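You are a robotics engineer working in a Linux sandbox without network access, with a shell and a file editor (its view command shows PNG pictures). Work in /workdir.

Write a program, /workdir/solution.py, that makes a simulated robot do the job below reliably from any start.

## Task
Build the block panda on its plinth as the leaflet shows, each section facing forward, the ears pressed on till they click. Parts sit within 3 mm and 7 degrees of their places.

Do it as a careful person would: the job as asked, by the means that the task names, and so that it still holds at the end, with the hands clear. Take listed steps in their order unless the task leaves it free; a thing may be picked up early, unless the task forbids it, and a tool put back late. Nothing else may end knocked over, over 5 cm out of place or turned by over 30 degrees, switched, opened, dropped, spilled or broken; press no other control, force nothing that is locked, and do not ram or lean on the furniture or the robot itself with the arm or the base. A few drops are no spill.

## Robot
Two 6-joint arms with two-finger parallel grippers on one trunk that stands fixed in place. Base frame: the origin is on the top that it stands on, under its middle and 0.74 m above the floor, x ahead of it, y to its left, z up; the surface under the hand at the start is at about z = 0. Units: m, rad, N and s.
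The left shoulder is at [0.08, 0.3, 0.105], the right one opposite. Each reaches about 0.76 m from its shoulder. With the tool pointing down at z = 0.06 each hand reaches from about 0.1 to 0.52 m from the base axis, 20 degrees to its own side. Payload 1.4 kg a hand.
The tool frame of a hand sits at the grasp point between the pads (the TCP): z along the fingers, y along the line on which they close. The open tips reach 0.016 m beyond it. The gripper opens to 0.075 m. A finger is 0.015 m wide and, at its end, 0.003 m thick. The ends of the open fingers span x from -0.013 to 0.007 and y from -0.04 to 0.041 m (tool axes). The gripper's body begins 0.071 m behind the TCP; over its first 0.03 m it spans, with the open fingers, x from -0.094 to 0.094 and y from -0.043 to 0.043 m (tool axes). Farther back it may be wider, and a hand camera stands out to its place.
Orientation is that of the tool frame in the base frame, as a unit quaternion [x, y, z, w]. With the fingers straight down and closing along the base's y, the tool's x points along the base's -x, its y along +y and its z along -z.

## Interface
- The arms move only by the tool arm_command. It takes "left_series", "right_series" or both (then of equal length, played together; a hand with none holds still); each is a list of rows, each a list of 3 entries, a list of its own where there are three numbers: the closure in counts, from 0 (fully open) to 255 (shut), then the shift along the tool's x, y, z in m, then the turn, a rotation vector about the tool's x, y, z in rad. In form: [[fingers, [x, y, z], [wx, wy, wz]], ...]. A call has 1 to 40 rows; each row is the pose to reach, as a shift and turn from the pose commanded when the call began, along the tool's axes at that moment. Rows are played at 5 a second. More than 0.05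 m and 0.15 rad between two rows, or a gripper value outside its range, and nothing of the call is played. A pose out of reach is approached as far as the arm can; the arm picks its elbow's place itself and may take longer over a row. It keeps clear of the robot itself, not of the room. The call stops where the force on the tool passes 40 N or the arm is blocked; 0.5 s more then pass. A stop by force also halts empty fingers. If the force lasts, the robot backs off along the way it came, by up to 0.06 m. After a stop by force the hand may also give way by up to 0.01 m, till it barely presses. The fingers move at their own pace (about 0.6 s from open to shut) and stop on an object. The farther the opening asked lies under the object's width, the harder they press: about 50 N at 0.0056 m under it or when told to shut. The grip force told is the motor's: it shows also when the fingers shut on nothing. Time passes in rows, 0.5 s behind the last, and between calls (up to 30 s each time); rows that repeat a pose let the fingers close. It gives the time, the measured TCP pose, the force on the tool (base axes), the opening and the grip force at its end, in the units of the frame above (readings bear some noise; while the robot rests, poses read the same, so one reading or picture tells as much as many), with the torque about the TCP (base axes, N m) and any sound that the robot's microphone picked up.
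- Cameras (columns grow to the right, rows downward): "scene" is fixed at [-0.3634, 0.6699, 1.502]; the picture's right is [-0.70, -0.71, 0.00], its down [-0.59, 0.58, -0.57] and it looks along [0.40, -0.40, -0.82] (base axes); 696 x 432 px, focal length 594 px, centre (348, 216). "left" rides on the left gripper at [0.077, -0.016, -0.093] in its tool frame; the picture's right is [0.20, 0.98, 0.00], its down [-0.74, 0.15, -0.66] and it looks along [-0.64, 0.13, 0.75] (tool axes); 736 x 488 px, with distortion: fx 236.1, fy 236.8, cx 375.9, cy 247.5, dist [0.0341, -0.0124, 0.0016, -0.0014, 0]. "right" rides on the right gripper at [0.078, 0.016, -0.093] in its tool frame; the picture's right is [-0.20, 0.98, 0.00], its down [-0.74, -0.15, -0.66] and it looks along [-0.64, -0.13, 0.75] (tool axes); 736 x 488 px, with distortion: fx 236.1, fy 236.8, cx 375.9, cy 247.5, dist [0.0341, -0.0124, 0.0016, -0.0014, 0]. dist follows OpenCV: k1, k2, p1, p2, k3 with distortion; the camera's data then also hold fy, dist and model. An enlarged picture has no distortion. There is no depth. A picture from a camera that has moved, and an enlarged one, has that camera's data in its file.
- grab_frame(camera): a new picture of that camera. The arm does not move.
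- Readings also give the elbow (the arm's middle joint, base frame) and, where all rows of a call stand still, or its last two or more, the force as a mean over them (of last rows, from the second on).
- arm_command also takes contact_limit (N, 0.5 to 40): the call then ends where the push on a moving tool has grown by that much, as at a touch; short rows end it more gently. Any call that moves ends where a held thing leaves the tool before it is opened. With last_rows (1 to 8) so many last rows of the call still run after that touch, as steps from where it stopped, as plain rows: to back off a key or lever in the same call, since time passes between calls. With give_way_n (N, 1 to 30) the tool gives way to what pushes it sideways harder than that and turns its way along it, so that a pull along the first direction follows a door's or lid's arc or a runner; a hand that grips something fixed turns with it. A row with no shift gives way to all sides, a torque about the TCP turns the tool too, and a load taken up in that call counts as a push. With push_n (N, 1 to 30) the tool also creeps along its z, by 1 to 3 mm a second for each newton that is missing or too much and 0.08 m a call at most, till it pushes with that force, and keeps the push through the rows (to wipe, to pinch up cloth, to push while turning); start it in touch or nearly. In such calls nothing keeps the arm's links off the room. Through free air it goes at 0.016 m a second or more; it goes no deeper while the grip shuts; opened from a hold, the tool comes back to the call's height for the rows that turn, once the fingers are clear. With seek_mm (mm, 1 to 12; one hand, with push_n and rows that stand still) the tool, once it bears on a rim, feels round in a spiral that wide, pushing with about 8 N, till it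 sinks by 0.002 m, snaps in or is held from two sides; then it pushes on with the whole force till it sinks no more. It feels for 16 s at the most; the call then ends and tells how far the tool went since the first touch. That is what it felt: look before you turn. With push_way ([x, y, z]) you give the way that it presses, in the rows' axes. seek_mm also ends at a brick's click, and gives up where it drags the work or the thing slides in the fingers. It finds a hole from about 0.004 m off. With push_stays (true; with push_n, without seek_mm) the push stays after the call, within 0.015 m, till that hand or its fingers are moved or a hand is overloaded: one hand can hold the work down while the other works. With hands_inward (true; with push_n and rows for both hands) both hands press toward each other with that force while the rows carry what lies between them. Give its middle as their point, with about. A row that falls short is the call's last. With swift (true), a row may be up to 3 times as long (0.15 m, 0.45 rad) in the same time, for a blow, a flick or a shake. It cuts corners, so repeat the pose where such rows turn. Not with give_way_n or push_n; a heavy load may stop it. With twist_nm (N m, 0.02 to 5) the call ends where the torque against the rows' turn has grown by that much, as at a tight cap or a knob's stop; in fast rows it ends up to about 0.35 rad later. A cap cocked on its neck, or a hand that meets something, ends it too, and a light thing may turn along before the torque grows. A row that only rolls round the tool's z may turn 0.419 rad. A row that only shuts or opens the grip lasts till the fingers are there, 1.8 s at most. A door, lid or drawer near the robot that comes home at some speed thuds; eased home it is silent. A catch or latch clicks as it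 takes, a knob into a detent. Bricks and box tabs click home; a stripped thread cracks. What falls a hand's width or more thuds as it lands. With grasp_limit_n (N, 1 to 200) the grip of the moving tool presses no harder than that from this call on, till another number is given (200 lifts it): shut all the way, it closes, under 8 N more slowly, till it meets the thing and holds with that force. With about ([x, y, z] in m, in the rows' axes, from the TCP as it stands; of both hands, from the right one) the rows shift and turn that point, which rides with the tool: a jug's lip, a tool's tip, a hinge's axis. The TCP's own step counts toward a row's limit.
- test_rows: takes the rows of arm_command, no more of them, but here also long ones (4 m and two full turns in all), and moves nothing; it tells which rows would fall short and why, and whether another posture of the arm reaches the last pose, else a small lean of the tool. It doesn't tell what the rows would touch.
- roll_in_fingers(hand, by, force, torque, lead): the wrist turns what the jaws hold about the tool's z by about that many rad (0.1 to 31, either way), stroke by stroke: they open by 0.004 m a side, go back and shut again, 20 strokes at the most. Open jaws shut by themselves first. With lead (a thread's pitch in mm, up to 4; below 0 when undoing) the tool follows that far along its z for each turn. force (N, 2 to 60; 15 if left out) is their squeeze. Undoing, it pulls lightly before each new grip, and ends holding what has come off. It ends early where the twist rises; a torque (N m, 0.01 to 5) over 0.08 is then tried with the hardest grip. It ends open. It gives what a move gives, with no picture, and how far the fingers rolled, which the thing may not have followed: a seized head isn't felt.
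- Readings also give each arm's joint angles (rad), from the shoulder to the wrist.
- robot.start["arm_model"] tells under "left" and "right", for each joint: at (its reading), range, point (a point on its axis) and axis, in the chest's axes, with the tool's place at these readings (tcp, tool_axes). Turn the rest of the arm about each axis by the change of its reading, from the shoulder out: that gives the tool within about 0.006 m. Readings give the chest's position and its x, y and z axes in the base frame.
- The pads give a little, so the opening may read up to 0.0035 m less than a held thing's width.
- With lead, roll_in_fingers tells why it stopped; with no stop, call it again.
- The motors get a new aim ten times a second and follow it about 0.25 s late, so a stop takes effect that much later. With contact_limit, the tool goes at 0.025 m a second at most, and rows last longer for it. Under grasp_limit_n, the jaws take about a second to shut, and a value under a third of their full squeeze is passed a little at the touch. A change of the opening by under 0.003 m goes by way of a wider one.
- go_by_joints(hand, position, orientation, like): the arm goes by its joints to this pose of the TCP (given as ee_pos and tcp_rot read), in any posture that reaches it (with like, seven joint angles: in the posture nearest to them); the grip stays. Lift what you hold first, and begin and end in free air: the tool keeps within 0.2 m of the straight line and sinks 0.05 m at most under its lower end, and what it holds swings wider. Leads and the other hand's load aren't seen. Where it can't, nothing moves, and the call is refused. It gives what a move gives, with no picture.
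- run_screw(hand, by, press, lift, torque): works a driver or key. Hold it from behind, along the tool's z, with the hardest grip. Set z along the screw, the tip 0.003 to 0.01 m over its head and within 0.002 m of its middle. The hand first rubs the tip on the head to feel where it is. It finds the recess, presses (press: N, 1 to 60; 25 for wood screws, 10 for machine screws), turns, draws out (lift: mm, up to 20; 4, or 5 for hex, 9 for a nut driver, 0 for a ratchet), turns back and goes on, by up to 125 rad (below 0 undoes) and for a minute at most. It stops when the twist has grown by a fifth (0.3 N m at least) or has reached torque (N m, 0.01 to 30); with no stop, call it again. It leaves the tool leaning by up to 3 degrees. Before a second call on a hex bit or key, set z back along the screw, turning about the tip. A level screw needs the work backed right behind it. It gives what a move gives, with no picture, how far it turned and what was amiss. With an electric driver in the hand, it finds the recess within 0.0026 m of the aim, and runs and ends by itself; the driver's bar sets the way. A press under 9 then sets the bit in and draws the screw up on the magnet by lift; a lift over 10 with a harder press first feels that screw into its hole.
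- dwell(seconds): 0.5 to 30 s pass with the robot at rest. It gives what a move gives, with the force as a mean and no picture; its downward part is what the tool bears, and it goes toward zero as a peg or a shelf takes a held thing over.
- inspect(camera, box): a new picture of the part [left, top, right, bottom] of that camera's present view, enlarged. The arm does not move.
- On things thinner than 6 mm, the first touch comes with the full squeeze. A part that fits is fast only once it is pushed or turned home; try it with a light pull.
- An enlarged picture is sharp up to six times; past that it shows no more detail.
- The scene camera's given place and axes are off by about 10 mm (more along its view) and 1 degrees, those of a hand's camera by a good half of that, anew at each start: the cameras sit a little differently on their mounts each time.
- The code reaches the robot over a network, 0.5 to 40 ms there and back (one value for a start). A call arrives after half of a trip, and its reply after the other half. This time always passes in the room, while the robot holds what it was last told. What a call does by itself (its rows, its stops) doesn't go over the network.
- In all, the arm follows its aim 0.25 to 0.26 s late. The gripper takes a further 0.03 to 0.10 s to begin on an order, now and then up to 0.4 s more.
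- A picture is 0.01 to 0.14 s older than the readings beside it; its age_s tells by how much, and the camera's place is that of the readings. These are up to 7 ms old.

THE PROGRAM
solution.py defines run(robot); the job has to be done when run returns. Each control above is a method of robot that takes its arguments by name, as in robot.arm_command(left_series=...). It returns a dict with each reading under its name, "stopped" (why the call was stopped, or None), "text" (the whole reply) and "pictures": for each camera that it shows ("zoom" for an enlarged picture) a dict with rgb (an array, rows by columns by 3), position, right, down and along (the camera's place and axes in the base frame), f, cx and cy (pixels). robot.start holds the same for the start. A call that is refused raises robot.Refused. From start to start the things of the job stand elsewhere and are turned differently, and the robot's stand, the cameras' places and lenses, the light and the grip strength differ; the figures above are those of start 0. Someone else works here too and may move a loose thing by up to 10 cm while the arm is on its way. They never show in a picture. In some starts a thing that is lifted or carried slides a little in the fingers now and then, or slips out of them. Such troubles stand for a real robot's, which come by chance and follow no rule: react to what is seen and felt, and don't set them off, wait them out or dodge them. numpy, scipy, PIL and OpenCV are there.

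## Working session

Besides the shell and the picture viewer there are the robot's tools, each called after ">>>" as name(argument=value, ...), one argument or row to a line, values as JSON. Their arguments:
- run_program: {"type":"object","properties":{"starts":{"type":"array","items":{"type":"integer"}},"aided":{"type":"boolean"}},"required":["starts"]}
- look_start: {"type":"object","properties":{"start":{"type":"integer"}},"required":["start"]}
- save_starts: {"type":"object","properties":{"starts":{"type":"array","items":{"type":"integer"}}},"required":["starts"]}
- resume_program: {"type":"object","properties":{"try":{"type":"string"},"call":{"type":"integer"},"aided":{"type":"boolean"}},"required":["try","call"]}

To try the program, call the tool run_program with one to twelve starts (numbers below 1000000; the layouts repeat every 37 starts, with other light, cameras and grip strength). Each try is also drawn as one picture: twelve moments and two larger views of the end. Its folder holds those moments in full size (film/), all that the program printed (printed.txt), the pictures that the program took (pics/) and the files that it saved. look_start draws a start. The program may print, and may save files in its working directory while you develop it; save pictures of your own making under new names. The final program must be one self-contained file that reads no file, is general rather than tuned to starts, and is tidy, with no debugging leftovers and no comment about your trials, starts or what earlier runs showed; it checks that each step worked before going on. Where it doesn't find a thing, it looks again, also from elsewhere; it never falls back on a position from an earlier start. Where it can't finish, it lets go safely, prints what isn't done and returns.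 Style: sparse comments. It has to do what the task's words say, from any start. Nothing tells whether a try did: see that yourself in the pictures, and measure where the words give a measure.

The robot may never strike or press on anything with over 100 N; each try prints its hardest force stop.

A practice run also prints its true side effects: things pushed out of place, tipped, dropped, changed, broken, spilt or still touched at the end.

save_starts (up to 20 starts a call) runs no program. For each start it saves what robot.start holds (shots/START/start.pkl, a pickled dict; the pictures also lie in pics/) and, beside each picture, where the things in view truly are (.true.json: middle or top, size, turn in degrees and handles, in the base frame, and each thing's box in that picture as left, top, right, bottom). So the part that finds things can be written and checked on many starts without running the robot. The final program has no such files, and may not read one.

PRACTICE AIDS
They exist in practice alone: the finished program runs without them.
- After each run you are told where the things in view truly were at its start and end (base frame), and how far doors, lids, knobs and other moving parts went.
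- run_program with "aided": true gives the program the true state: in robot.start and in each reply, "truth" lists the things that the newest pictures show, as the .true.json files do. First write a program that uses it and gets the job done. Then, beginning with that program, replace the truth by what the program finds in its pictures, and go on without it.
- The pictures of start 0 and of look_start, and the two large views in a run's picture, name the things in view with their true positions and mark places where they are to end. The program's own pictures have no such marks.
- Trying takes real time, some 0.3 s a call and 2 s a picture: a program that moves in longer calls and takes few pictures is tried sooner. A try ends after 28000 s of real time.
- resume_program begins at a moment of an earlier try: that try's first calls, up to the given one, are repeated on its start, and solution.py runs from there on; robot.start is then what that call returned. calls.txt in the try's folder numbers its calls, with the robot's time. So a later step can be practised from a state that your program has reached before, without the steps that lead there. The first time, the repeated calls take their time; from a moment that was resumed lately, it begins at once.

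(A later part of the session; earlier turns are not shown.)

```bash
cd /workdir; ls -la . src dev; wc -l src/*.py; cat src/a_base.py src/b_parts.py src/c_arm.py
```

```text
.:
total 23128
drwxr-xr-x  8 agent agent    4096 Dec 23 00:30 .
drwxr-xr-x 22 root  root     4096 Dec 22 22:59 ..
drwxr-xr-x  3 agent agent    4096 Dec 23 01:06 dev
-rw-r--r--  1 agent agent   89232 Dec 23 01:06 m.png
-rw-r--r--  1 agent agent 2060273 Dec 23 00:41 m1.png
-rw-r--r--  1 agent agent 3015084 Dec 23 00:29 m14.png
-rw-r--r--  1 agent agent 3082702 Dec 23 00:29 m15.png
-rw-r--r--  1 agent agent 3264701 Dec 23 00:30 m16.png
-rw-r--r--  1 agent agent 3072205 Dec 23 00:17 m2.png
-rw-r--r--  1 agent agent 3000048 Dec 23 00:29 m3.png
-rw-r--r--  1 agent agent 3079156 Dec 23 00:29 m5.png
-rw-r--r--  1 agent agent 2963659 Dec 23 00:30 m6.png
drwxr-xr-x  2 agent agent    4096 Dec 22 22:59 pics
drwxr-xr-x 15 agent agent    4096 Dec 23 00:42 runs
drwxr-xr-x 22 agent agent    4096 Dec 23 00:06 shots
-rw-r--r--  1 agent agent     884 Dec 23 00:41 solution.py
drwxr-xr-x  2 agent agent    4096 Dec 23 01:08 src
drwxr-xr-x  3 agent agent    4096 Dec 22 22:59 start0

dev:
total 196972
drwxr-xr-x 3 agent agent      4096 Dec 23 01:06 .
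drwxr-xr-x 8 agent agent      4096 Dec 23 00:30 ..
drwxr-xr-x 2 agent agent      4096 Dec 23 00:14 __pycache__
-rw-r--r-- 1 agent agent     10682 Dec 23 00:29 cam14.pkl
-rw-r--r-- 1 agent agent     10682 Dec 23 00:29 cam15.pkl
-rw-r--r-- 1 agent agent     10682 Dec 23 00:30 cam16.pkl
-rw-r--r-- 1 agent agent     10682 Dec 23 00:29 cam3.pkl
-rw-r--r-- 1 agent agent     10682 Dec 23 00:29 cam5.pkl
-rw-r--r-- 1 agent agent     10682 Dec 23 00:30 cam6.pkl
-rw-r--r-- 1 agent agent      1847 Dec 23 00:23 env.py
-rw-r--r-- 1 agent agent 170837649 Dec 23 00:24 fits.pkl
-rw-r--r-- 1 agent agent      2165 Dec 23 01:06 gmm.py
-rw-r--r-- 1 agent agent      1821 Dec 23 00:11 kin.py
-rw-r--r-- 1 agent agent      2630 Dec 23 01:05 labels.py
-rw-r--r-- 1 agent agent       213 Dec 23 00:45 lay.py
-rw-r--r-- 1 agent agent      2329 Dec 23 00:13 lib.py
-rw-r--r-- 1 agent agent      1120 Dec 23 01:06 model.txt
-rw-r--r-- 1 agent agent       755 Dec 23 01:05 o1.txt
-rw-r--r-- 1 agent agent       757 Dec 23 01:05 o2.txt
-rw-r--r-- 1 agent agent  30674768 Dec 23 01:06 px.npy
-rw-r--r-- 1 agent agent      1159 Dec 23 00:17 show.py
-rw-r--r-- 1 agent agent       723 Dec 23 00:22 t1.py
-rw-r--r-- 1 agent agent       541 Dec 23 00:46 t10.py
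-rw-r--r-- 1 agent agent      1578 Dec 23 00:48 t11.py
-rw-r--r-- 1 agent agent      2539 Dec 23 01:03 t12.py
-rw-r--r-- 1 agent agent      1033 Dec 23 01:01 t13.py
-rw-r--r-- 1 agent agent      1506 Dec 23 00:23 t2.py
-rw-r--r-- 1 agent agent      1036 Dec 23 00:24 t3.py
-rw-r--r-- 1 agent agent      1968 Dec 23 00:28 t4.py
-rw-r--r-- 1 agent agent      2255 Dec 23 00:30 t5.py
-rw-r--r-- 1 agent agent       817 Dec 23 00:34 t6.py
-rw-r--r-- 1 agent agent       974 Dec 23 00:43 t7.py
-rw-r--r-- 1 agent agent      1224 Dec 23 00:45 t8.py
-rw-r--r-- 1 agent agent       662 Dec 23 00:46 t9.py
-rw-r--r-- 1 agent agent       655 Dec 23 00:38 x1.py

src:
total 88
drwxr-xr-x 2 agent agent  4096 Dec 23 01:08 .
drwxr-xr-x 8 agent agent  4096 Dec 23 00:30 ..
-rw-r--r-- 1 agent agent  2068 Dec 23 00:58 a_base.py
-rw-r--r-- 1 agent agent  8457 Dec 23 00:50 b_parts.py
-rw-r--r-- 1 agent agent  2990 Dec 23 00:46 c_arm.py
-rw-r--r-- 1 agent agent 17892 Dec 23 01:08 d_vision.py
-rw-r--r-- 1 agent agent  8332 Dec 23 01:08 e_room.py
-rw-r--r-- 1 agent agent 14356 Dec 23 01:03 f_plan.py
-rw-r--r-- 1 agent agent  9152 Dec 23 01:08 g_arm.py
   87 src/a_base.py
  163 src/b_parts.py
   61 src/c_arm.py
  365 src/d_vision.py
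  194 src/e_room.py
  275 src/f_plan.py
  170 src/g_arm.py
 1315 total
"""Builds the block panda on its plinth, guided by the two hand cameras."""
import collections
import functools
import itertools

import cv2
import numpy as np
from scipy.sparse.csgraph import dijkstra
from scipy.spatial.transform import Rotation

MM = 1e-3
DEG = np.pi / 180


# ---------------------------------------------------------------- geometry

def rot(v):
    return cv2.Rodrigues(np.asarray(v, float))[0]


def rotvec(R):
    return Rotation.from_matrix(R[:3, :3]).as_rotvec()


def frame(p=(0, 0, 0), R=np.eye(3)):
    M = np.eye(4)
    M[:3, :3], M[:3, 3] = R, p
    return M


def shift(x=0., y=0., z=0.):
    return frame((x, y, z))


def turn(axis, angle):
    c, s = np.cos(angle), np.sin(angle)
    i, j = (axis + 1) % 3, (axis + 2) % 3
    M = np.eye(4)
    M[i, i], M[i, j], M[j, i], M[j, j] = c, -s, s, c
    return M


def inv(M):
    return frame(-M[:3, :3].T @ M[:3, 3], M[:3, :3].T)


def apply(M, P):
    """Points moved by one pose, or by each of an array of poses."""
    if M.ndim > 2:
        return P @ M[..., :3, :3].swapaxes(-1, -2) + M[..., None, :3, 3]
    return np.asarray(P) @ M[:3, :3].T + M[:3, 3]


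def nudge(M, d):
    """M shifted by d[:3] and turned about its own origin by d[3:], in the outer axes."""
    return frame(M[:3, 3] + d[:3], rot(d[3:]) @ M[:3, :3])


def offset(A, B):
    """The nudge that takes A to B."""
    return np.r_[B[:3, 3] - A[:3, 3], rotvec(B[:3, :3] @ A[:3, :3].T)]


def norm(v, axis=-1):
    return np.linalg.norm(v, axis=axis)


def unit(v):
    return np.asarray(v, float) / norm(v)


def heading(M):
    return np.arctan2(M[1, 0] - M[0, 1], M[0, 0] + M[1, 1])


def corners(lo, hi):
    return np.array(list(itertools.product(*zip(lo, hi))), float)


def spaced(a, b, step):
    return np.linspace(a, b, int(np.ceil(np.max(abs(np.subtract(b, a))) / step - 1e-6)) + 1)


def skin(lo, hi, step):
    """Points all over the outside of a box."""
    P = np.array(list(itertools.product(*[spaced(a, b, step) for a, b in zip(lo, hi)])))
    return P[(np.isclose(P, lo) | np.isclose(P, hi)).any(1)]
# ---------------------------------------------------------------- the kit
# A part's frame: origin under the middle of its main block, -y to its front, z up.

CELL = np.array([8, 8, 6]) * MM
PEG_HEIGHT = 9 * MM
PEG_BOX = np.array([[-3, -3, 0], [3, 3, 9]]) * MM
PLINTH_SIZE = np.array([190, 150, 16]) * MM
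WHITE, BLACK, RED, YELLOW, GREY, BROWN, MAT, WOOD, OTHER = range(9)
PAINT = {'w': WHITE, 'k': BLACK, 'r': RED, 'y': YELLOW}
RIB = (1.0 * MM, .9 * MM, 1.2 * MM)  # depth, half width at the root and at the face


class Shape:
    """Quads for drawing, and boxes for keeping clear."""

    def __init__(self):
        self.faces, self.boxes, self.pegs = [], [], []

    def add(self, quad, colour, kind, anchor, fine=None):
        self.faces.append((quad, colour, kind, anchor, fine))

    def add_knob(self, x, y, z, rings, colour, fine=None):
        a = np.arange(13) * np.pi / 6
        loops = [np.c_[x + r * np.cos(a), y + r * np.sin(a), np.full(13, z + h)] for r, h in rings]
        at = (x, y, z + CELL[2] / 2)
        for level, (lo, hi) in enumerate(zip(loops, loops[1:])):
            for i in range(12):
                self.add([lo[i], lo[i + 1], hi[i + 1], hi[i]], colour, 18 + level * 4 + i // 3, at, fine)
        top = loops[-1]
        for i in range(5):
            self.add([top[i], top[i + 1], top[10 - i], top[11 - i]], colour, 26, at, fine)

    def add_peg(self, x, y, z):
        self.pegs.append([x * MM, y * MM, z])
        self.add_knob(x * MM, y * MM, z, [(3.5 * MM, 0), (3.5 * MM, 6 * MM), (1.9 * MM, PEG_HEIGHT)], GREY)

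    def finish(self):
        self.detail = []
        for fine in (False, True):
            quads, colour, kind, anchor, _ = map(np.array, zip(*[f for f in self.faces if f[4] in (None, fine)]))
            normal = np.cross(quads[:, 2] - quads[:, 0], quads[:, 3] - quads[:, 1])
            groups, group = np.unique(colour * 32 + kind, return_inverse=True)
            self.detail.append(dict(quads=quads, normal=normal / norm(normal)[:, None], anchor=anchor,
                                    group=group, colour=groups // 32, kind=groups % 32))
        self.boxes, self.pegs = np.array(self.boxes), np.array(self.pegs).reshape(-1, 3)
        self.lo, self.hi = self.boxes[:, 0].min(0), self.boxes[:, 1].max(0)
        self.hull = np.array([*self.boxes, *[p + PEG_BOX for p in self.pegs]])
        self.corners = np.concatenate([corners(*box) for box in self.hull])
        self.middle = (self.lo + self.hi) / 2
        self.radius = norm(self.hi - self.lo) / 2
        return self


def upright_quad(a, b, z0, z1):
    return [[*a, z0], [*b, z0], [*b, z1], [*a, z1]]


def brick_shape(blocks, pegs=(), studs_from=None):
    """Blocks are (paint, x0, x1, y0, y1, z0, z1) in cells; a later one paints over an earlier one."""
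    shape, cells = Shape(), {}
    for paint, *span in blocks:
        lo, hi = np.array(span[::2], float), np.array(span[1::2], float)
        new = list(itertools.product(*[np.arange(a + .5, b) for a, b in zip(lo, hi)]))
        if any(c not in cells for c in new):
            shape.boxes.append([lo * CELL, hi * CELL])
        cells.update(dict.fromkeys(new, PAINT[paint]))
    height = max(c[2] for c in cells) + .5
    depth, root, face = RIB
    for (i, j, k), colour in cells.items():
        x, y, z = np.array([i, j, k]) * CELL
        z0, z1 = z - CELL[2] / 2, z + CELL[2] / 2
        ring = np.array([[-4, -4], [4, -4], [4, 4], [-4, 4]]) * MM + [x, y]
        if (i, j, k + 1) not in cells:
            shape.add(np.c_[ring, [z1] * 4], colour, 0, (x, y, z))
            if k + .5 < height or studs_from:
                shape.add_knob(x, y, z1, [(2.4 * MM, 0), (2.4 * MM, 1.6 * MM)], colour, True)
        if (i, j, k - 1) not in cells:
            shape.add(np.c_[ring[::-1], [z0] * 4], colour, 1, (x, y, z))
        for side, (di, dj) in enumerate([(0, -1), (1, 0), (0, 1), (-1, 0)]):
            def bare(n):
                return cells.get((i, j, n)) == colour and (i + di, j + dj, n) not in cells
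            if not bare(k) or bare(k - 1):
                continue
            run = next(n for n in itertools.count(1) if not bare(k + n))
            top = z0 + run * CELL[2]
            a, out, along = ring[side], np.array([di, dj]), np.array([-dj, di])
            shape.add(upright_quad(a, a + along * CELL[0], z0, top), colour, 2 + side, (x, y, z), False)
            line = [(0, 0)]
            for c in (2 * MM, 6 * MM):
                line += [(c - root, 0), (c - face, depth), (c + face, depth), (c + root, 0)]
            line = [a + along * u + out * v for u, v in line + [(CELL[0], 0)]]
            for n, (p, q) in enumerate(zip(line, line[1:])):
                at = (x + di * CELL[0], y + dj * CELL[1], z)
                shape.add(upright_quad(p, q, z0, top), colour, 2 + side + 4 * (n % 4), at, True)
            for tooth in (line[1:5], line[5:9]):
                shape.add(np.c_[tooth, [top] * 4], colour, 0, at, True)
                shape.add(np.c_[tooth[::-1], [z0] * 4], colour, 1, at, True)
    for x, y in pegs:
        shape.add_peg(x, y, height * CELL[2])
    return shape.finish()


def plinth_shape(pegs):
    shape = Shape()
    w, d, h = PLINTH_SIZE / [2, 2, 1]
    ring = np.array([[-w, -d], [w, -d], [w, d], [-w, d]])
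    shape.boxes.append([[-w, -d, -h], [w, d, 0]])
    shape.add(np.c_[ring, [0] * 4], BROWN, 0, (9, 9, 0))
    for side in range(4):
        shape.add(upright_quad(ring[side], ring[(side + 1) % 4], -h, 0), BROWN, 2 + side, (9, 9, 0))
    for x, y in pegs:
        shape.add_peg(x, y, 0)
    return shape.finish()


def slab(paint, w, d, z0, z1):
    """A layer of w by d cells without its four corner cells."""
    return [(paint, -w / 2, w / 2, 1 - d / 2, d / 2 - 1, z0, z1), (paint, 1 - w / 2, w / 2 - 1, -d / 2, d / 2, z0, z1)]


def mirrored(*blocks):
    return [b for c, x0, x1, *rest in blocks for b in ((c, x0, x1, *rest), (c, -x1, -x0, *rest))]


PEG_PAIR = [(-20, 0), (20, 0)]
SHAPES = {
    'plinth': plinth_shape([(-20, 36), (20, 36), (-55, 40), (55, 40), (-55, 16), (55, 16),
                            (-27.2, -7), (-19.2, -23), (19.2, -7), (27.2, -23)]),
    'hip': brick_shape(slab('w', 10, 5, 0, 4), PEG_PAIR),
    'belly': brick_shape(slab('w', 10, 5, 0, 5) + [('w', -3, 3, -3.5, -2.5, 0, 4), ('y', -1, 1, -3.5, -2.5, 2, 4)],
                         PEG_PAIR),
    'arm': brick_shape([('k', -1.5, 1.5, -1, 3, 0, 9), ('k', -1.5, 1.5, -3, -1, 0, 3)]
                       + mirrored(('w', .5, 1.5, -3, -2, 0, 1))),
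    'leg': brick_shape([('k', -2, 2, -3.5, 3.5, 0, 3)], [(-4, -16), (4, -16)]),
    'foot': brick_shape([('k', -2, 2, -1.5, 1.5, 0, 4), ('w', -1, 1, -1.5, -.5, 1, 3)], studs_from=True),
    'shoulder': brick_shape(slab('k', 16, 5, 0, 2) + slab('k', 14, 5, 2, 3) + slab('k', 12, 5, 3, 4), PEG_PAIR),
    'scarf': brick_shape(slab('r', 10, 5, 0, 3) + [('r', 1, 3, -3.5, -2.5, 0, 3)], PEG_PAIR),
    'snout': brick_shape(slab('w', 10, 6, 0, 1) + slab('w', 12, 6, 1, 4) + [
        ('w', -2, 2, -4, -3, 0, 4), ('k', -1, 1, -4, -3, 3, 4), ('r', -1, 1, -4, -3, 1, 2)], [(-28, -4), (28, -4)]),
    'eyes': brick_shape(slab('w', 12, 6, 0, 4) + mirrored(
        ('k', 1, 3, -3, -2, 1, 4), ('k', 2, 4, -3, -2, 0, 3), ('w', 2, 3, -3, -2, 2, 3)), [(-20, -12), (20, -12)]),
    'head': brick_shape(slab('w', 12, 6, 0, 3) + [('y', -1, 1, -3, -2, 2, 3)],
                        [(-36, 4), (-28, 4), (28, 4), (36, 4)]),
    'ear': brick_shape([('k', -2, 2, -1.5, 1.5, 0, 3), ('k', -1, 1, -1.5, 1.5, 3, 4)], studs_from=True),
}

Step = collections.namedtuple('Step', 'kind place base aside')


def step(kind, x, y, z, base, aside=(0, 0)):
    return Step(kind, shift(x * MM, y * MM, z * MM), base, np.array([*aside, 0]) * MM)


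# The leaflet: the place on the plinth's top, the step that it rests on, and the side from which it comes.
STEPS = [step('plinth', 0, 0, 0, None), step('hip', 0, 36, 0, 0), step('belly', 0, 36, 24, 1),
         step('arm', -55, 28, 0, 0, (-10, 0)), step('arm', 55, 28, 0, 0, (10, 0)),
         step('leg', -23.2, -23, 0, 0, (0, -10)), step('leg', 23.2, -23, 0, 0, (0, -10)),
         step('foot', -23.2, -39, 18, 5), step('foot', 23.2, -39, 18, 6),
         step('shoulder', 0, 36, 54, 2), step('scarf', 0, 36, 78, 9), step('snout', 0, 32, 96, 10),
         step('eyes', 0, 32, 120, 11), step('head', 0, 32, 144, 12),
         step('ear', -32, 36, 162, 13), step('ear', 32, 36, 162, 13)]
HALF_TURN = turn(2, np.pi)
SYMMETRIC = ('hip', 'shoulder', 'ear')
# ---------------------------------------------------------------- the arms

HANDS = ('left', 'right')
SIDE = {'left': 1, 'right': -1}
DOWN = np.diag([-1., 1, -1, 1])
JOINT_LOW = np.array([-2.583, -1.536, .035, -1.536, .035, -2.059])
JOINT_HIGH = np.array([3.019, 2.059, 3.054, 1.536, 3.107, 2.059])
UPPER_ARM, FOREARM, WRIST, TOOL, CRANK = .264, (.245, .06), .0735, .1668, .044


def links(hand, q):
    """The frames of the six links, then that of the tool."""
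    s = SIDE[hand]
    steps = [shift(.06, .3 * s) @ turn(2, -s * q[0]), shift(.02, 0, .105) @ turn(1, q[1]),
             shift(z=UPPER_ARM) @ turn(1, q[2] - np.pi / 2), shift(FOREARM[0], 0, FOREARM[1]) @ turn(1, q[3] - np.pi / 2),
             shift(z=-WRIST) @ turn(0, s * (q[4] - np.pi / 2)), turn(2, s * q[5]), shift(-CRANK, 0, -TOOL) @ DOWN]
    return list(itertools.accumulate(steps, np.matmul))


def joints_for(hand, M):
    """Joint angles for one tool pose or an array of them; NaN where it is too far."""
    s = SIDE[hand]
    x, z = M[..., :3, 0], M[..., :3, 2]
    w = M[..., :3, 3] - CRANK * x - TOOL * z - [.06, .3 * s, 0]
    pan = np.arctan2(w[..., 1], w[..., 0])
    c, n = np.cos(pan), np.sin(pan)
    (zr, zs), (xr, xs) = [(v[..., 0] * c + v[..., 1] * n, v[..., 1] * c - v[..., 0] * n) for v in (z, x)]
    pitch, yaw = np.arctan2(-zr, -z[..., 2]), np.arcsin(np.clip(zs, -1, 1))
    u = np.hypot(w[..., 0], w[..., 1]) + WRIST * np.sin(pitch) - .02
    v = w[..., 2] + WRIST * np.cos(pitch) - .105
    d = np.hypot(u, v)
    cos = (UPPER_ARM ** 2 + d * d - norm(FOREARM) ** 2) / (2 * UPPER_ARM * d)
    lean = np.arctan2(u, v) - np.arccos(np.where(d < UPPER_ARM + norm(FOREARM), np.clip(cos, -1, 1), np.nan))
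    dip = np.arctan2(FOREARM[1], FOREARM[0]) - np.arctan2(v - UPPER_ARM * np.cos(lean), u - UPPER_ARM * np.sin(lean))
    ahead, up = xr * np.cos(pitch) - x[..., 2] * np.sin(pitch), xr * np.sin(pitch) + x[..., 2] * np.cos(pitch)
    roll = np.arctan2(-xs * np.cos(yaw) - up * np.sin(yaw), -ahead)
    return np.stack([-s * pan, lean, dip - lean + np.pi / 2, pitch - dip + np.pi / 2, np.pi / 2 + s * yaw, s * roll], -1)


# A finger in cross sections: z, x from, x to, thickness.
FINGER = np.array([[16, -5.5, 5, 1.7], [14, -8, 6, 2.2], [-12, -32, 6, 6.5], [-32, -51, 6, 15],
                   [-45, -68, 6, 20.5], [-56, -94, 6, 25], [-72, -94, 6, 25]]) * MM
WIDEST = 75 * MM


def finger_shape(side):
    shape = Shape()
    rings = np.array([[[b, 0, z], [b, side * t, z], [a, side * t, z], [a, 0, z]][::side] for z, a, b, t in FINGER])
    shape.add(rings[0], BLACK, 0, rings[0, 0])
    for level, (hi, lo) in enumerate(zip(rings, rings[1:])):
        for i in range(4):
            shape.add([lo[i - 1], lo[i], hi[i], hi[i - 1]], BLACK, 2 + i, hi[0])
    shape.boxes.append([rings.min((0, 1)), rings.max((0, 1))])
    return shape.finish()


FINGERS = {side: finger_shape(side) for side in (1, -1)}


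def fingers(gap):
    return [(FINGERS[side], shift(y=side * gap / 2)) for side in FINGERS]
```

```bash
cd /workdir; cat src/d_vision.py
```

```text
# ---------------------------------------------------------------- pictures

AROUND = np.array([unit(d) for d in itertools.product((-1, 0, 1), repeat=3) if any(d)])


class View:
    """A pinhole picture; pose takes camera axes to the base frame."""

    def __init__(self, rgb, K, pose, valid=None):
        self.rgb, self.K, self.pose = rgb, K, pose
        self.size = rgb.shape[1::-1]
        self.valid = np.ones(rgb.shape[:2], np.float32) if valid is None else valid

    def project(self, P):
        X = apply(inv(self.pose), P) @ self.K.T
        return X[..., :2] / np.maximum(X[..., 2:], 1e-3)

    def rays(self, uv):
        uv = np.asarray(uv, float)
        return np.concatenate([uv, np.ones_like(uv[..., :1])], -1) @ (self.pose[:3, :3] @ np.linalg.inv(self.K)).T

    def on_level(self, uv, z):
        d, eye = self.rays(uv), self.pose[:3, 3]
        return eye + d * ((z - eye[2]) / np.minimum(d[..., 2:], -1e-3))

    def warped(self, R, K, size):
        H = K @ R.T @ self.pose[:3, :3] @ np.linalg.inv(self.K)
        rgb = self.rgb
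        if K[0, 0] < .7 * self.K[0, 0]:
            rgb = cv2.GaussianBlur(rgb, (0, 0), .45 * self.K[0, 0] / K[0, 0])
        rgb = cv2.warpPerspective(rgb, H, size, flags=cv2.INTER_LINEAR, borderMode=cv2.BORDER_REPLICATE)
        return View(rgb, K, frame(self.pose[:3, 3], R), cv2.warpPerspective(self.valid, H, size))

    def facing(self, point, radius, pixel):
        """The picture as a camera aimed at the point would see it, with a pixel of that size there."""
        z = point - self.pose[:3, 3]
        f = norm(z) / pixel
        z = unit(z)
        x = unit(np.cross(self.pose[:3, 1], z))
        n = int(radius / pixel)
        return self.warped(np.c_[x, np.cross(z, x), z], np.array([[f, 0, n], [0, f, n], [0, 0, 1]]), (2 * n + 1,) * 2)

    def cover(self, S):
        """The pixels on which these solids show."""
        mask = np.zeros(self.valid.shape, np.uint8)
        for s in S:
            P = skin(-s[12:15], s[12:15], max(.03, s[12:15].max() / 6)) @ s[:9].reshape(3, 3).T + s[9:12]
            P = (P[:, None] + s[15] * AROUND).reshape(-1, 3)
            P = P[(P - self.pose[:3, 3]) @ self.pose[:3, 2] > .015]
            if len(P):
                cv2.fillConvexPoly(mask, cv2.convexHull(np.clip(self.project(P), -9e3, 9e3).astype(np.int32)), 1)
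        return mask > 0

    def scaled(self, k):
        K = np.array([[k, 0, (k - 1) / 2], [0, k, (k - 1) / 2], [0, 0, 1]]) @ self.K
        return self.warped(self.pose[:3, :3], K, tuple(int(n * k) for n in self.size))


class Drawing:
    """Bodies, given as (shape, pose), as the view would show them; face 0 is the background."""

    def __init__(self, view, bodies, fine, over=1):
        K = np.array([[over, 0, (over - 1) / 2], [0, over, (over - 1) / 2], [0, 0, 1]]) @ view.K
        size = np.array(view.size) * over
        self.face = np.zeros(size[::-1], np.int32)
        eye, to_camera = view.pose[:3, 3], inv(view.pose)
        planes, body, group, colour, kind = [[[0, 0, 1e-3]]], [[-1]], [[0]], [[OTHER]], [[0]]
        faces = groups = 1
        for b in far_to_near(bodies, eye):
            shape, pose = bodies[b]
            m, e, M = shape.detail[fine], apply(inv(pose), eye), to_camera @ pose
            reach = ((m['quads'][:, 0] - e) * m['normal']).sum(1)
            front = np.flatnonzero(reach < -1e-5)
            X = apply(M, m['quads'][front]) @ K.T
            uv = np.clip(X[..., :2] / np.maximum(X[..., 2:], 1e-3), -2e4, 2e4)
            keep = (X[..., 2].min(1) > 4 * MM) & (uv.max(1) > 0).all(1) & (uv.min(1) < size).all(1)
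            front, uv = front[keep], uv[keep]
            away = m['anchor'][front] - e
            order = np.lexsort((norm(m['quads'][front].mean(1)[:, :2] - e[:2]), np.round(abs(away[:, 2]), 6),
                                np.round(norm(away[:, :2]), 6)))[::-1]
            front = front[order]
            for n, quad in enumerate(np.round(uv[order] * 16).astype(np.int32), faces):
                cv2.fillConvexPoly(self.face, quad, n, cv2.LINE_8, 4)
            planes.append(m['normal'][front] @ M[:3, :3].T @ np.linalg.inv(view.K) / reach[front, None])
            body.append(np.full(len(front), b))
            group.append(m['group'][front] + groups)
            colour.append(m['colour'])
            kind.append(m['kind'])
            faces, groups = faces + len(front), groups + len(m['colour'])
        self.planes, self.body, self.group, self.colour, self.kind = map(
            np.concatenate, (planes, body, group, colour, kind))


def far_to_near(bodies, eye):
    """An order of drawing, from the plane that parts each two bodies best."""
    n = len(bodies)
    hides = np.zeros((n, n), bool)
    if n > 1:
        points = np.array([apply(M, corners(s.lo, s.hi)) for s, M in bodies])
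        aim = points.mean(1) - eye
        wide = np.array([s.radius + PEG_HEIGHT for s, _ in bodies]) / norm(aim)
        aim /= norm(aim)[:, None]
        near = np.arccos(np.clip(aim @ aim.T, -1, 1)) < wide[:, None] + wide
        for a, b in zip(*np.nonzero(np.triu(near, 1))):
            axes = np.c_[bodies[a][1][:3, :3], bodies[b][1][:3, :3]]
            axes = np.c_[axes, -axes]
            end, start = (points[a] @ axes).max(0), (points[b] @ axes).min(0)
            k = np.argmax(start - end)
            if eye @ axes[:, k] > (start[k] + end[k]) / 2:
                hides[b, a] = True
            else:
                hides[a, b] = True
    order, left = [], list(range(n))
    while left:
        order.append(min(left, key=lambda i: hides[i, left].sum()))
        left.remove(order[-1])
    return order


OPPONENT = np.array([[.33, .34, .33], [1., -1., 0.], [.35, .35, -.7]], np.float32)


def smooth(image, sigma):
    return cv2.GaussianBlur(image, (0, 0), sigma)


def grown(mask, radius):
    disc = cv2.getStructuringElement(cv2.MORPH_ELLIPSE, (2 * int(round(radius)) + 1,) * 2)
    return cv2.dilate(mask.astype(np.uint8), disc) > 0


def local_colours(image, group, weight, count, tile):
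    """For each tile and group of faces, the mean colour which that group has around the tile."""
    h, w = group.shape
    ny, nx = h // tile + 1, w // tile + 1
    index = ((np.arange(h) // tile)[:, None] * nx + np.arange(w) // tile) * count + group
    sums = np.stack([np.bincount(index.ravel(), (weight * c).ravel(), ny * nx * count)
                     for c in (*cv2.split(image), 1)], -1).astype(np.float32).reshape(ny, nx, count * 4)
    total = 0
    for sigma, share in ((.8, 1), (2.5, 3e-3), (30, 1e-5)):
        A, B = [np.exp(-.5 * ((np.arange(n)[:, None] - np.arange(n)) / sigma) ** 2).astype(np.float32) for n in (ny, nx)]
        total = total + share * (B @ (A @ sums.reshape(ny, -1)).reshape(sums.shape))
    total = total.reshape(-1, 4)
    return total[:, :3] / (total[:, 3:] + 1e-12), index - group


class Template:
    """The drawn edges of each moving set of bodies, coloured from the picture itself."""

    def __init__(self, view, bodies, sets, blur, fine, by_class=False):
        over = 2
        d = Drawing(view, bodies, fine, over)
        face = d.face[::over, ::over]
        group = d.group[face]
        disc = cv2.getStructuringElement(cv2.MORPH_ELLIPSE, (2 * int(1.3 * blur + .5) + 1,) * 2)
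        small = group.astype(np.uint16)
        edge = cv2.dilate(small, disc) != cv2.erode(small, disc)
        if by_class:
            image = classify(view.rgb) @ CLASS_FEATURES
            table = CLASS_FEATURES[d.colour]
            drawn = table[d.group][d.face]
        else:
            image = view.rgb.astype(np.float32) @ OPPONENT.T
            used, index = np.unique(d.group, return_inverse=True)
            weight = view.valid * np.where(edge, .03, 1).astype(np.float32)
            table, base = local_colours(image, index[face], weight, len(used), max(12, int(5 * blur)))
            drawn = table[np.repeat(np.repeat(base, over, 0), over, 1) + index[d.face]]
        drawn = smooth(cv2.resize(drawn, view.size, interpolation=cv2.INTER_AREA), np.hypot(blur, .7))
        self.image = smooth(image, blur)
        self.noise = smooth(((self.image - drawn) ** 2).sum(2), 2 * blur + 2)
        self.drawn, self.body = drawn, d.body[face]

        # An edge moves with the nearest surface beside it.
        v, u = np.nonzero(edge & (smooth(view.valid, blur + 1) > .97))
        step = max(1, int(blur))
        keep = (u + 3 * v) % (step * step) == 0
        u, v = u[keep], v[keep]
        r = len(disc) // 2
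        around = np.array([(0, 0)] + [(round(r * np.cos(a)), round(r * np.sin(a))) for a in np.arange(8) * np.pi / 4])
        uu, vv = np.clip(u + around[:, :1], 0, view.size[0] - 1), np.clip(v + around[:, 1:], 0, view.size[1] - 1)
        faces = face[vv, uu]
        plane = d.planes[faces]
        nearness = plane[..., 0] * uu + plane[..., 1] * vv + plane[..., 2]
        best = nearness.argmax(0), np.arange(len(u))
        owner = d.body[faces[best]]
        points = view.pose[:3, 3] + view.rays(np.c_[u, v]) / nearness[best][:, None]
        slope = np.stack([cv2.Sobel(drawn, cv2.CV_32F, 1 - k, k, scale=1 / 8)[v, u] for k in (0, 1)], -1)
        self.view, self.parts = view, []
        for members in sets:
            k = np.isin(owner, members)
            self.parts.append((points[k], drawn[v[k], u[k]], slope[k], self.noise[v[k], u[k]]))
        self.share = step * step / (4 * np.pi * (blur ** 2 + 2))
        self.floor = (.15 if by_class else 3.) ** 2

    def equations(self, n, motion, pivot):
        """Normal equations for a further nudge of set n, which has made that motion since it was drawn."""
        points, drawn, slope, noise = self.parts[n]
        if len(points) < 10:
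            return np.zeros((6, 6)), np.zeros(6)
        view, points = self.view, apply(motion, points)
        uv = view.project(points).astype(np.float32)
        error = sample(self.image, uv) - drawn
        weight = self.share / (self.floor + .7 * noise + .3 * (error ** 2).sum(1))
        depth = (points - view.pose[:3, 3]) @ view.pose[:3, 2]
        P = view.K @ view.pose[:3, :3].T
        J = (P[:2] - uv[:, :, None] * P[2]) / depth[:, None, None]
        J = slope @ np.concatenate([J, np.cross((points - pivot)[:, None], J)], 2)
        J, weight = J.reshape(-1, 6), np.repeat(weight, 3)
        return (J.T * weight) @ J, -(J.T * weight) @ error.ravel()


def sample(image, uv):
    n = len(uv)
    grid = np.resize(uv, (n // 512 + 1, 512, 2))
    return cv2.remap(image, grid, None, cv2.INTER_LINEAR, borderMode=cv2.BORDER_REPLICATE).reshape(-1, 3)[:n]


# Colour class, weight, then the means, spreads and correlations of (brightness, red over green, green over blue).
COLOUR_MODEL = np.array([
    [WHITE, .27, 4.43, .025, .141, .33, .040, .031, .12, -.35, .02],
    [WHITE, .72, 5.25, .033, .082, .24, .020, .029, -.31, -.54, .38],
    [BLACK, .41, 3.03, -.260, .255, .36, .107, .088, .10, -.06, -.71],
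    [BLACK, .14, 3.46, .106, .259, .40, .065, .085, -.15, -.30, .66],
    [BLACK, .45, 4.00, -.014, .072, .34, .033, .027, .38, -.11, -.12],
    [RED, .12, 3.60, 1.07, .325, .33, .268, .071, .02, -.29, -.16],
    [RED, .18, 4.50, .923, .118, .29, .235, .035, -.70, -.53, .60],
    [YELLOW, .10, 4.37, .303, 1.54, .38, .045, .514, -.62, -.40, .60],
    [GREY, .15, 4.55, .048, .070, .35, .043, .036, -.30, -.40, .63],
    [BROWN, .15, 3.81, .130, .418, .42, .135, .093, .08, -.40, .49],
    [BROWN, .85, 4.50, .296, .351, .22, .037, .062, .09, .12, .78],
    [MAT, .03, 3.91, -.249, .299, .24, .032, .029, .18, -.05, -.28],
    [MAT, 1.95, 4.50, -.291, .305, .25, .023, .020, -.20, .11, -.47],
    [WOOD, 1.95, 5.02, .129, .258, .23, .017, .026, -.20, -.29, .22],
    [WOOD, .05, 5.42, .051, .221, .14, .039, .038, -.50, -.04, .23],
    [OTHER, .3, 4.8, 0, .2, 1.2, .8, .8, 0, 0, 0]])
CLASS_FEATURES = np.array([[1, 0, 0], [0, 1, 0], [0, 0, 1], [.3, -.5, .5], [.6, .4, 0], [0, 0, -1],
                           [0, 0, 0], [0, 0, 0], [0, 0, 0]], np.float32)
# Which classes a face of each colour may show as, what with glare and reflections.
LOOKS_LIKE = np.array([[1, .08, 0, 0, .8, 0, 0, 0, .1], [.2, 1, 0, 0, .8, .05, 0, 0, .1], [.05, .05, 1, 0, .05, .1, 0, 0, .5],
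                       [.05, 0, 0, 1, .05, .2, 0, .1, .5], [1, .6, .1, 0, 1, .05, 0, 0, .1], [.05, .1, 0, 0, .1, 1, 0, .05, .1]],
                      np.float32)


def colour_features(rgb):
    r, g, b = cv2.split(np.log(rgb.astype(np.float32) + 8))
    return np.stack([(r + g + b) / 3, r - g, g - b], -1)


def quadratic_terms(x):
    return np.concatenate([x, x * x, x * np.roll(x, 1, -1), np.ones_like(x[..., :1])], -1)


def colour_weights():
    rows = []
    for _, weight, *mean, s0, s1, s2, r01, r02, r12 in COLOUR_MODEL:
        A = np.linalg.inv(np.outer([s0, s1, s2], [s0, s1, s2]) * [[1, r01, r02], [r01, 1, r12], [r02, r12, 1]])
        rows.append([*A @ mean, *-np.diag(A) / 2, -A[0, 2], -A[0, 1], -A[1, 2],
                     np.log(weight * np.linalg.det(A) ** .5) - mean @ A @ mean / 2])
    return np.float32(rows).T, np.eye(9, dtype=np.float32)[COLOUR_MODEL[:, 0].astype(int)]


COLOUR_WEIGHTS, COLOUR_CLASS = colour_weights()


def classify(rgb):
    """For each pixel, how likely each colour class is."""
    x = quadratic_terms(colour_features(rgb).reshape(-1, 3))
    p = np.exp(np.maximum(x @ COLOUR_WEIGHTS, -40)) @ COLOUR_CLASS
    return (p / p.sum(1, keepdims=True)).reshape(*rgb.shape[:2], 9)


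def colour_cast(rgb):
    """The gains that give the mat and the table top their usual hues."""
    x = colour_features(smooth(rgb, 1)).reshape(-1, 3)
    shifts = [np.zeros((1, 3))]
    for usual, within in (((4.5, -.291, .305), (.5, .09, .15)), ((5.05, .129, .258), (.4, .06, .1))):
        shifts.append((x - usual)[(abs(x - usual) < within).all(1)])
    _, red, blue = np.median(np.concatenate(shifts), 0)
    return np.exp([-red, 0, blue])


def spread(shift_mm, turn_deg):
    """The information matrix of a pose known to within these amounts."""
    return np.diag(1 / np.r_[np.broadcast_to(shift_mm, 3) * MM, np.broadcast_to(turn_deg, 3) * DEG] ** 2)


class Rigid:
    """Bodies that move as one, with a belief about their common pose."""

    def __init__(self, pose, bodies, belief):
        self.pose = self.expected = pose
        self.bodies, self.belief = bodies, belief
        self.seen = np.zeros((6, 6))

    def placed(self):
        return [(shape, self.pose @ M) for shape, M in self.bodies]


def align(view, rigids, fixed, stages):
    """Moves the rigids till their drawing fits the picture. A stage is (scale, blur, fine, by class)."""
    ends = np.cumsum([len(r.bodies) for r in rigids])
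    sets = [range(e - len(r.bodies), e) for r, e in zip(rigids, ends)]
    for scale, blur, fine, by_class in stages:
        bodies = [b for r in rigids for b in r.placed()] + fixed
        template = Template(view if scale == 1 else view.scaled(scale), bodies, sets, blur, fine, by_class)
        for n, r in enumerate(rigids):
            undo = inv(r.pose)
            for _ in range(6):
                r.seen, pull = template.equations(n, r.pose @ undo, r.pose[:3, 3])
                step = np.linalg.solve(r.seen + r.belief, pull - r.belief @ offset(r.expected, r.pose))
                r.pose = nudge(r.pose, step)
                if norm(step[:3]) + .05 * norm(step[3:]) < .03 * MM:
                    break


COARSE = [(.25, 2, False, True), (.25, 1.5, False, False)]
MIDDLE = [(.5, 2, True, False), (.5, 1.5, True, False)]
FINE = [(1, 1.5, True, False), (1, 1, True, False)]


def gains(view, others=()):
    """For each pixel and paint, the evidence that it shows that paint rather than bare ground or one of the others."""
    p = classify(smooth(view.rgb, .6))
    paint = p @ LOOKS_LIKE.T
    ground = p[..., MAT] + p[..., WOOD]
    if others:
        d = Drawing(view, others, False)
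        colour = d.colour[d.group[d.face]]
        for c in np.unique(colour[colour <= BROWN]):
            ground = np.where(grown(colour == c, 1), np.maximum(ground, paint[..., c] * .3), ground)
    return np.log((paint + .08) / (ground[..., None] + .08)) * view.valid[..., None]


def slide(view, gain, bodies, reach):
    """The best score of the drawn bodies within so many pixels of their place, and the shift that has it."""
    d = Drawing(view, bodies, False)
    colour = d.colour[d.group[d.face]]
    x, y, w, h = cv2.boundingRect((colour <= BROWN).astype(np.uint8))
    if not w:
        return -np.inf, np.zeros(2)
    score = 0
    for c in np.unique(colour[colour <= BROWN]):
        field = cv2.copyMakeBorder(gain[..., c], *[reach] * 4, cv2.BORDER_CONSTANT)[y:y + h + 2 * reach, x:x + w + 2 * reach]
        score = score + cv2.matchTemplate(field, np.float32(colour[y:y + h, x:x + w] == c), cv2.TM_CCORR)
    u = np.arange(-reach, reach + 1)
    _, best, _, at = cv2.minMaxLoc(np.float32(score - .02 * np.hypot(u, u[:, None])))
    return best, np.array(at) - reach


Match = collections.namedtuple('Match', 'seen colour edges gain misfit')


def match(view, body, others=()):
    """How much of the body shows, how well its colours and edges agree with the picture, and two sums for comparing."""
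    t = Template(view, [body, *others], [], 1., True)
    alone = Drawing(view, [body], False)
    inside = (t.body == 0) * view.valid
    gain = np.take_along_axis(gains(view, others), np.minimum(alone.colour[alone.group[alone.face]], BROWN)[..., None], 2)[..., 0]

    def energy(image):
        return sum((cv2.Sobel(image, cv2.CV_32F, 1 - k, k, scale=1 / 8) ** 2).sum(2) for k in (0, 1))
    whole, left = (np.log1p(energy(image) / 2) * (smooth(view.valid, 2) > .97) for image in (t.image, t.image - t.drawn))
    near = grown(t.body == 0, 4)
    return Match(inside.sum() / ((alone.face > 0).sum() + 1), ((gain > 0) * inside).sum() / (inside.sum() + 1),
                 1 - left[near].sum() / (whole[near].sum() + 1), (gain * inside).sum(), left.sum())
```

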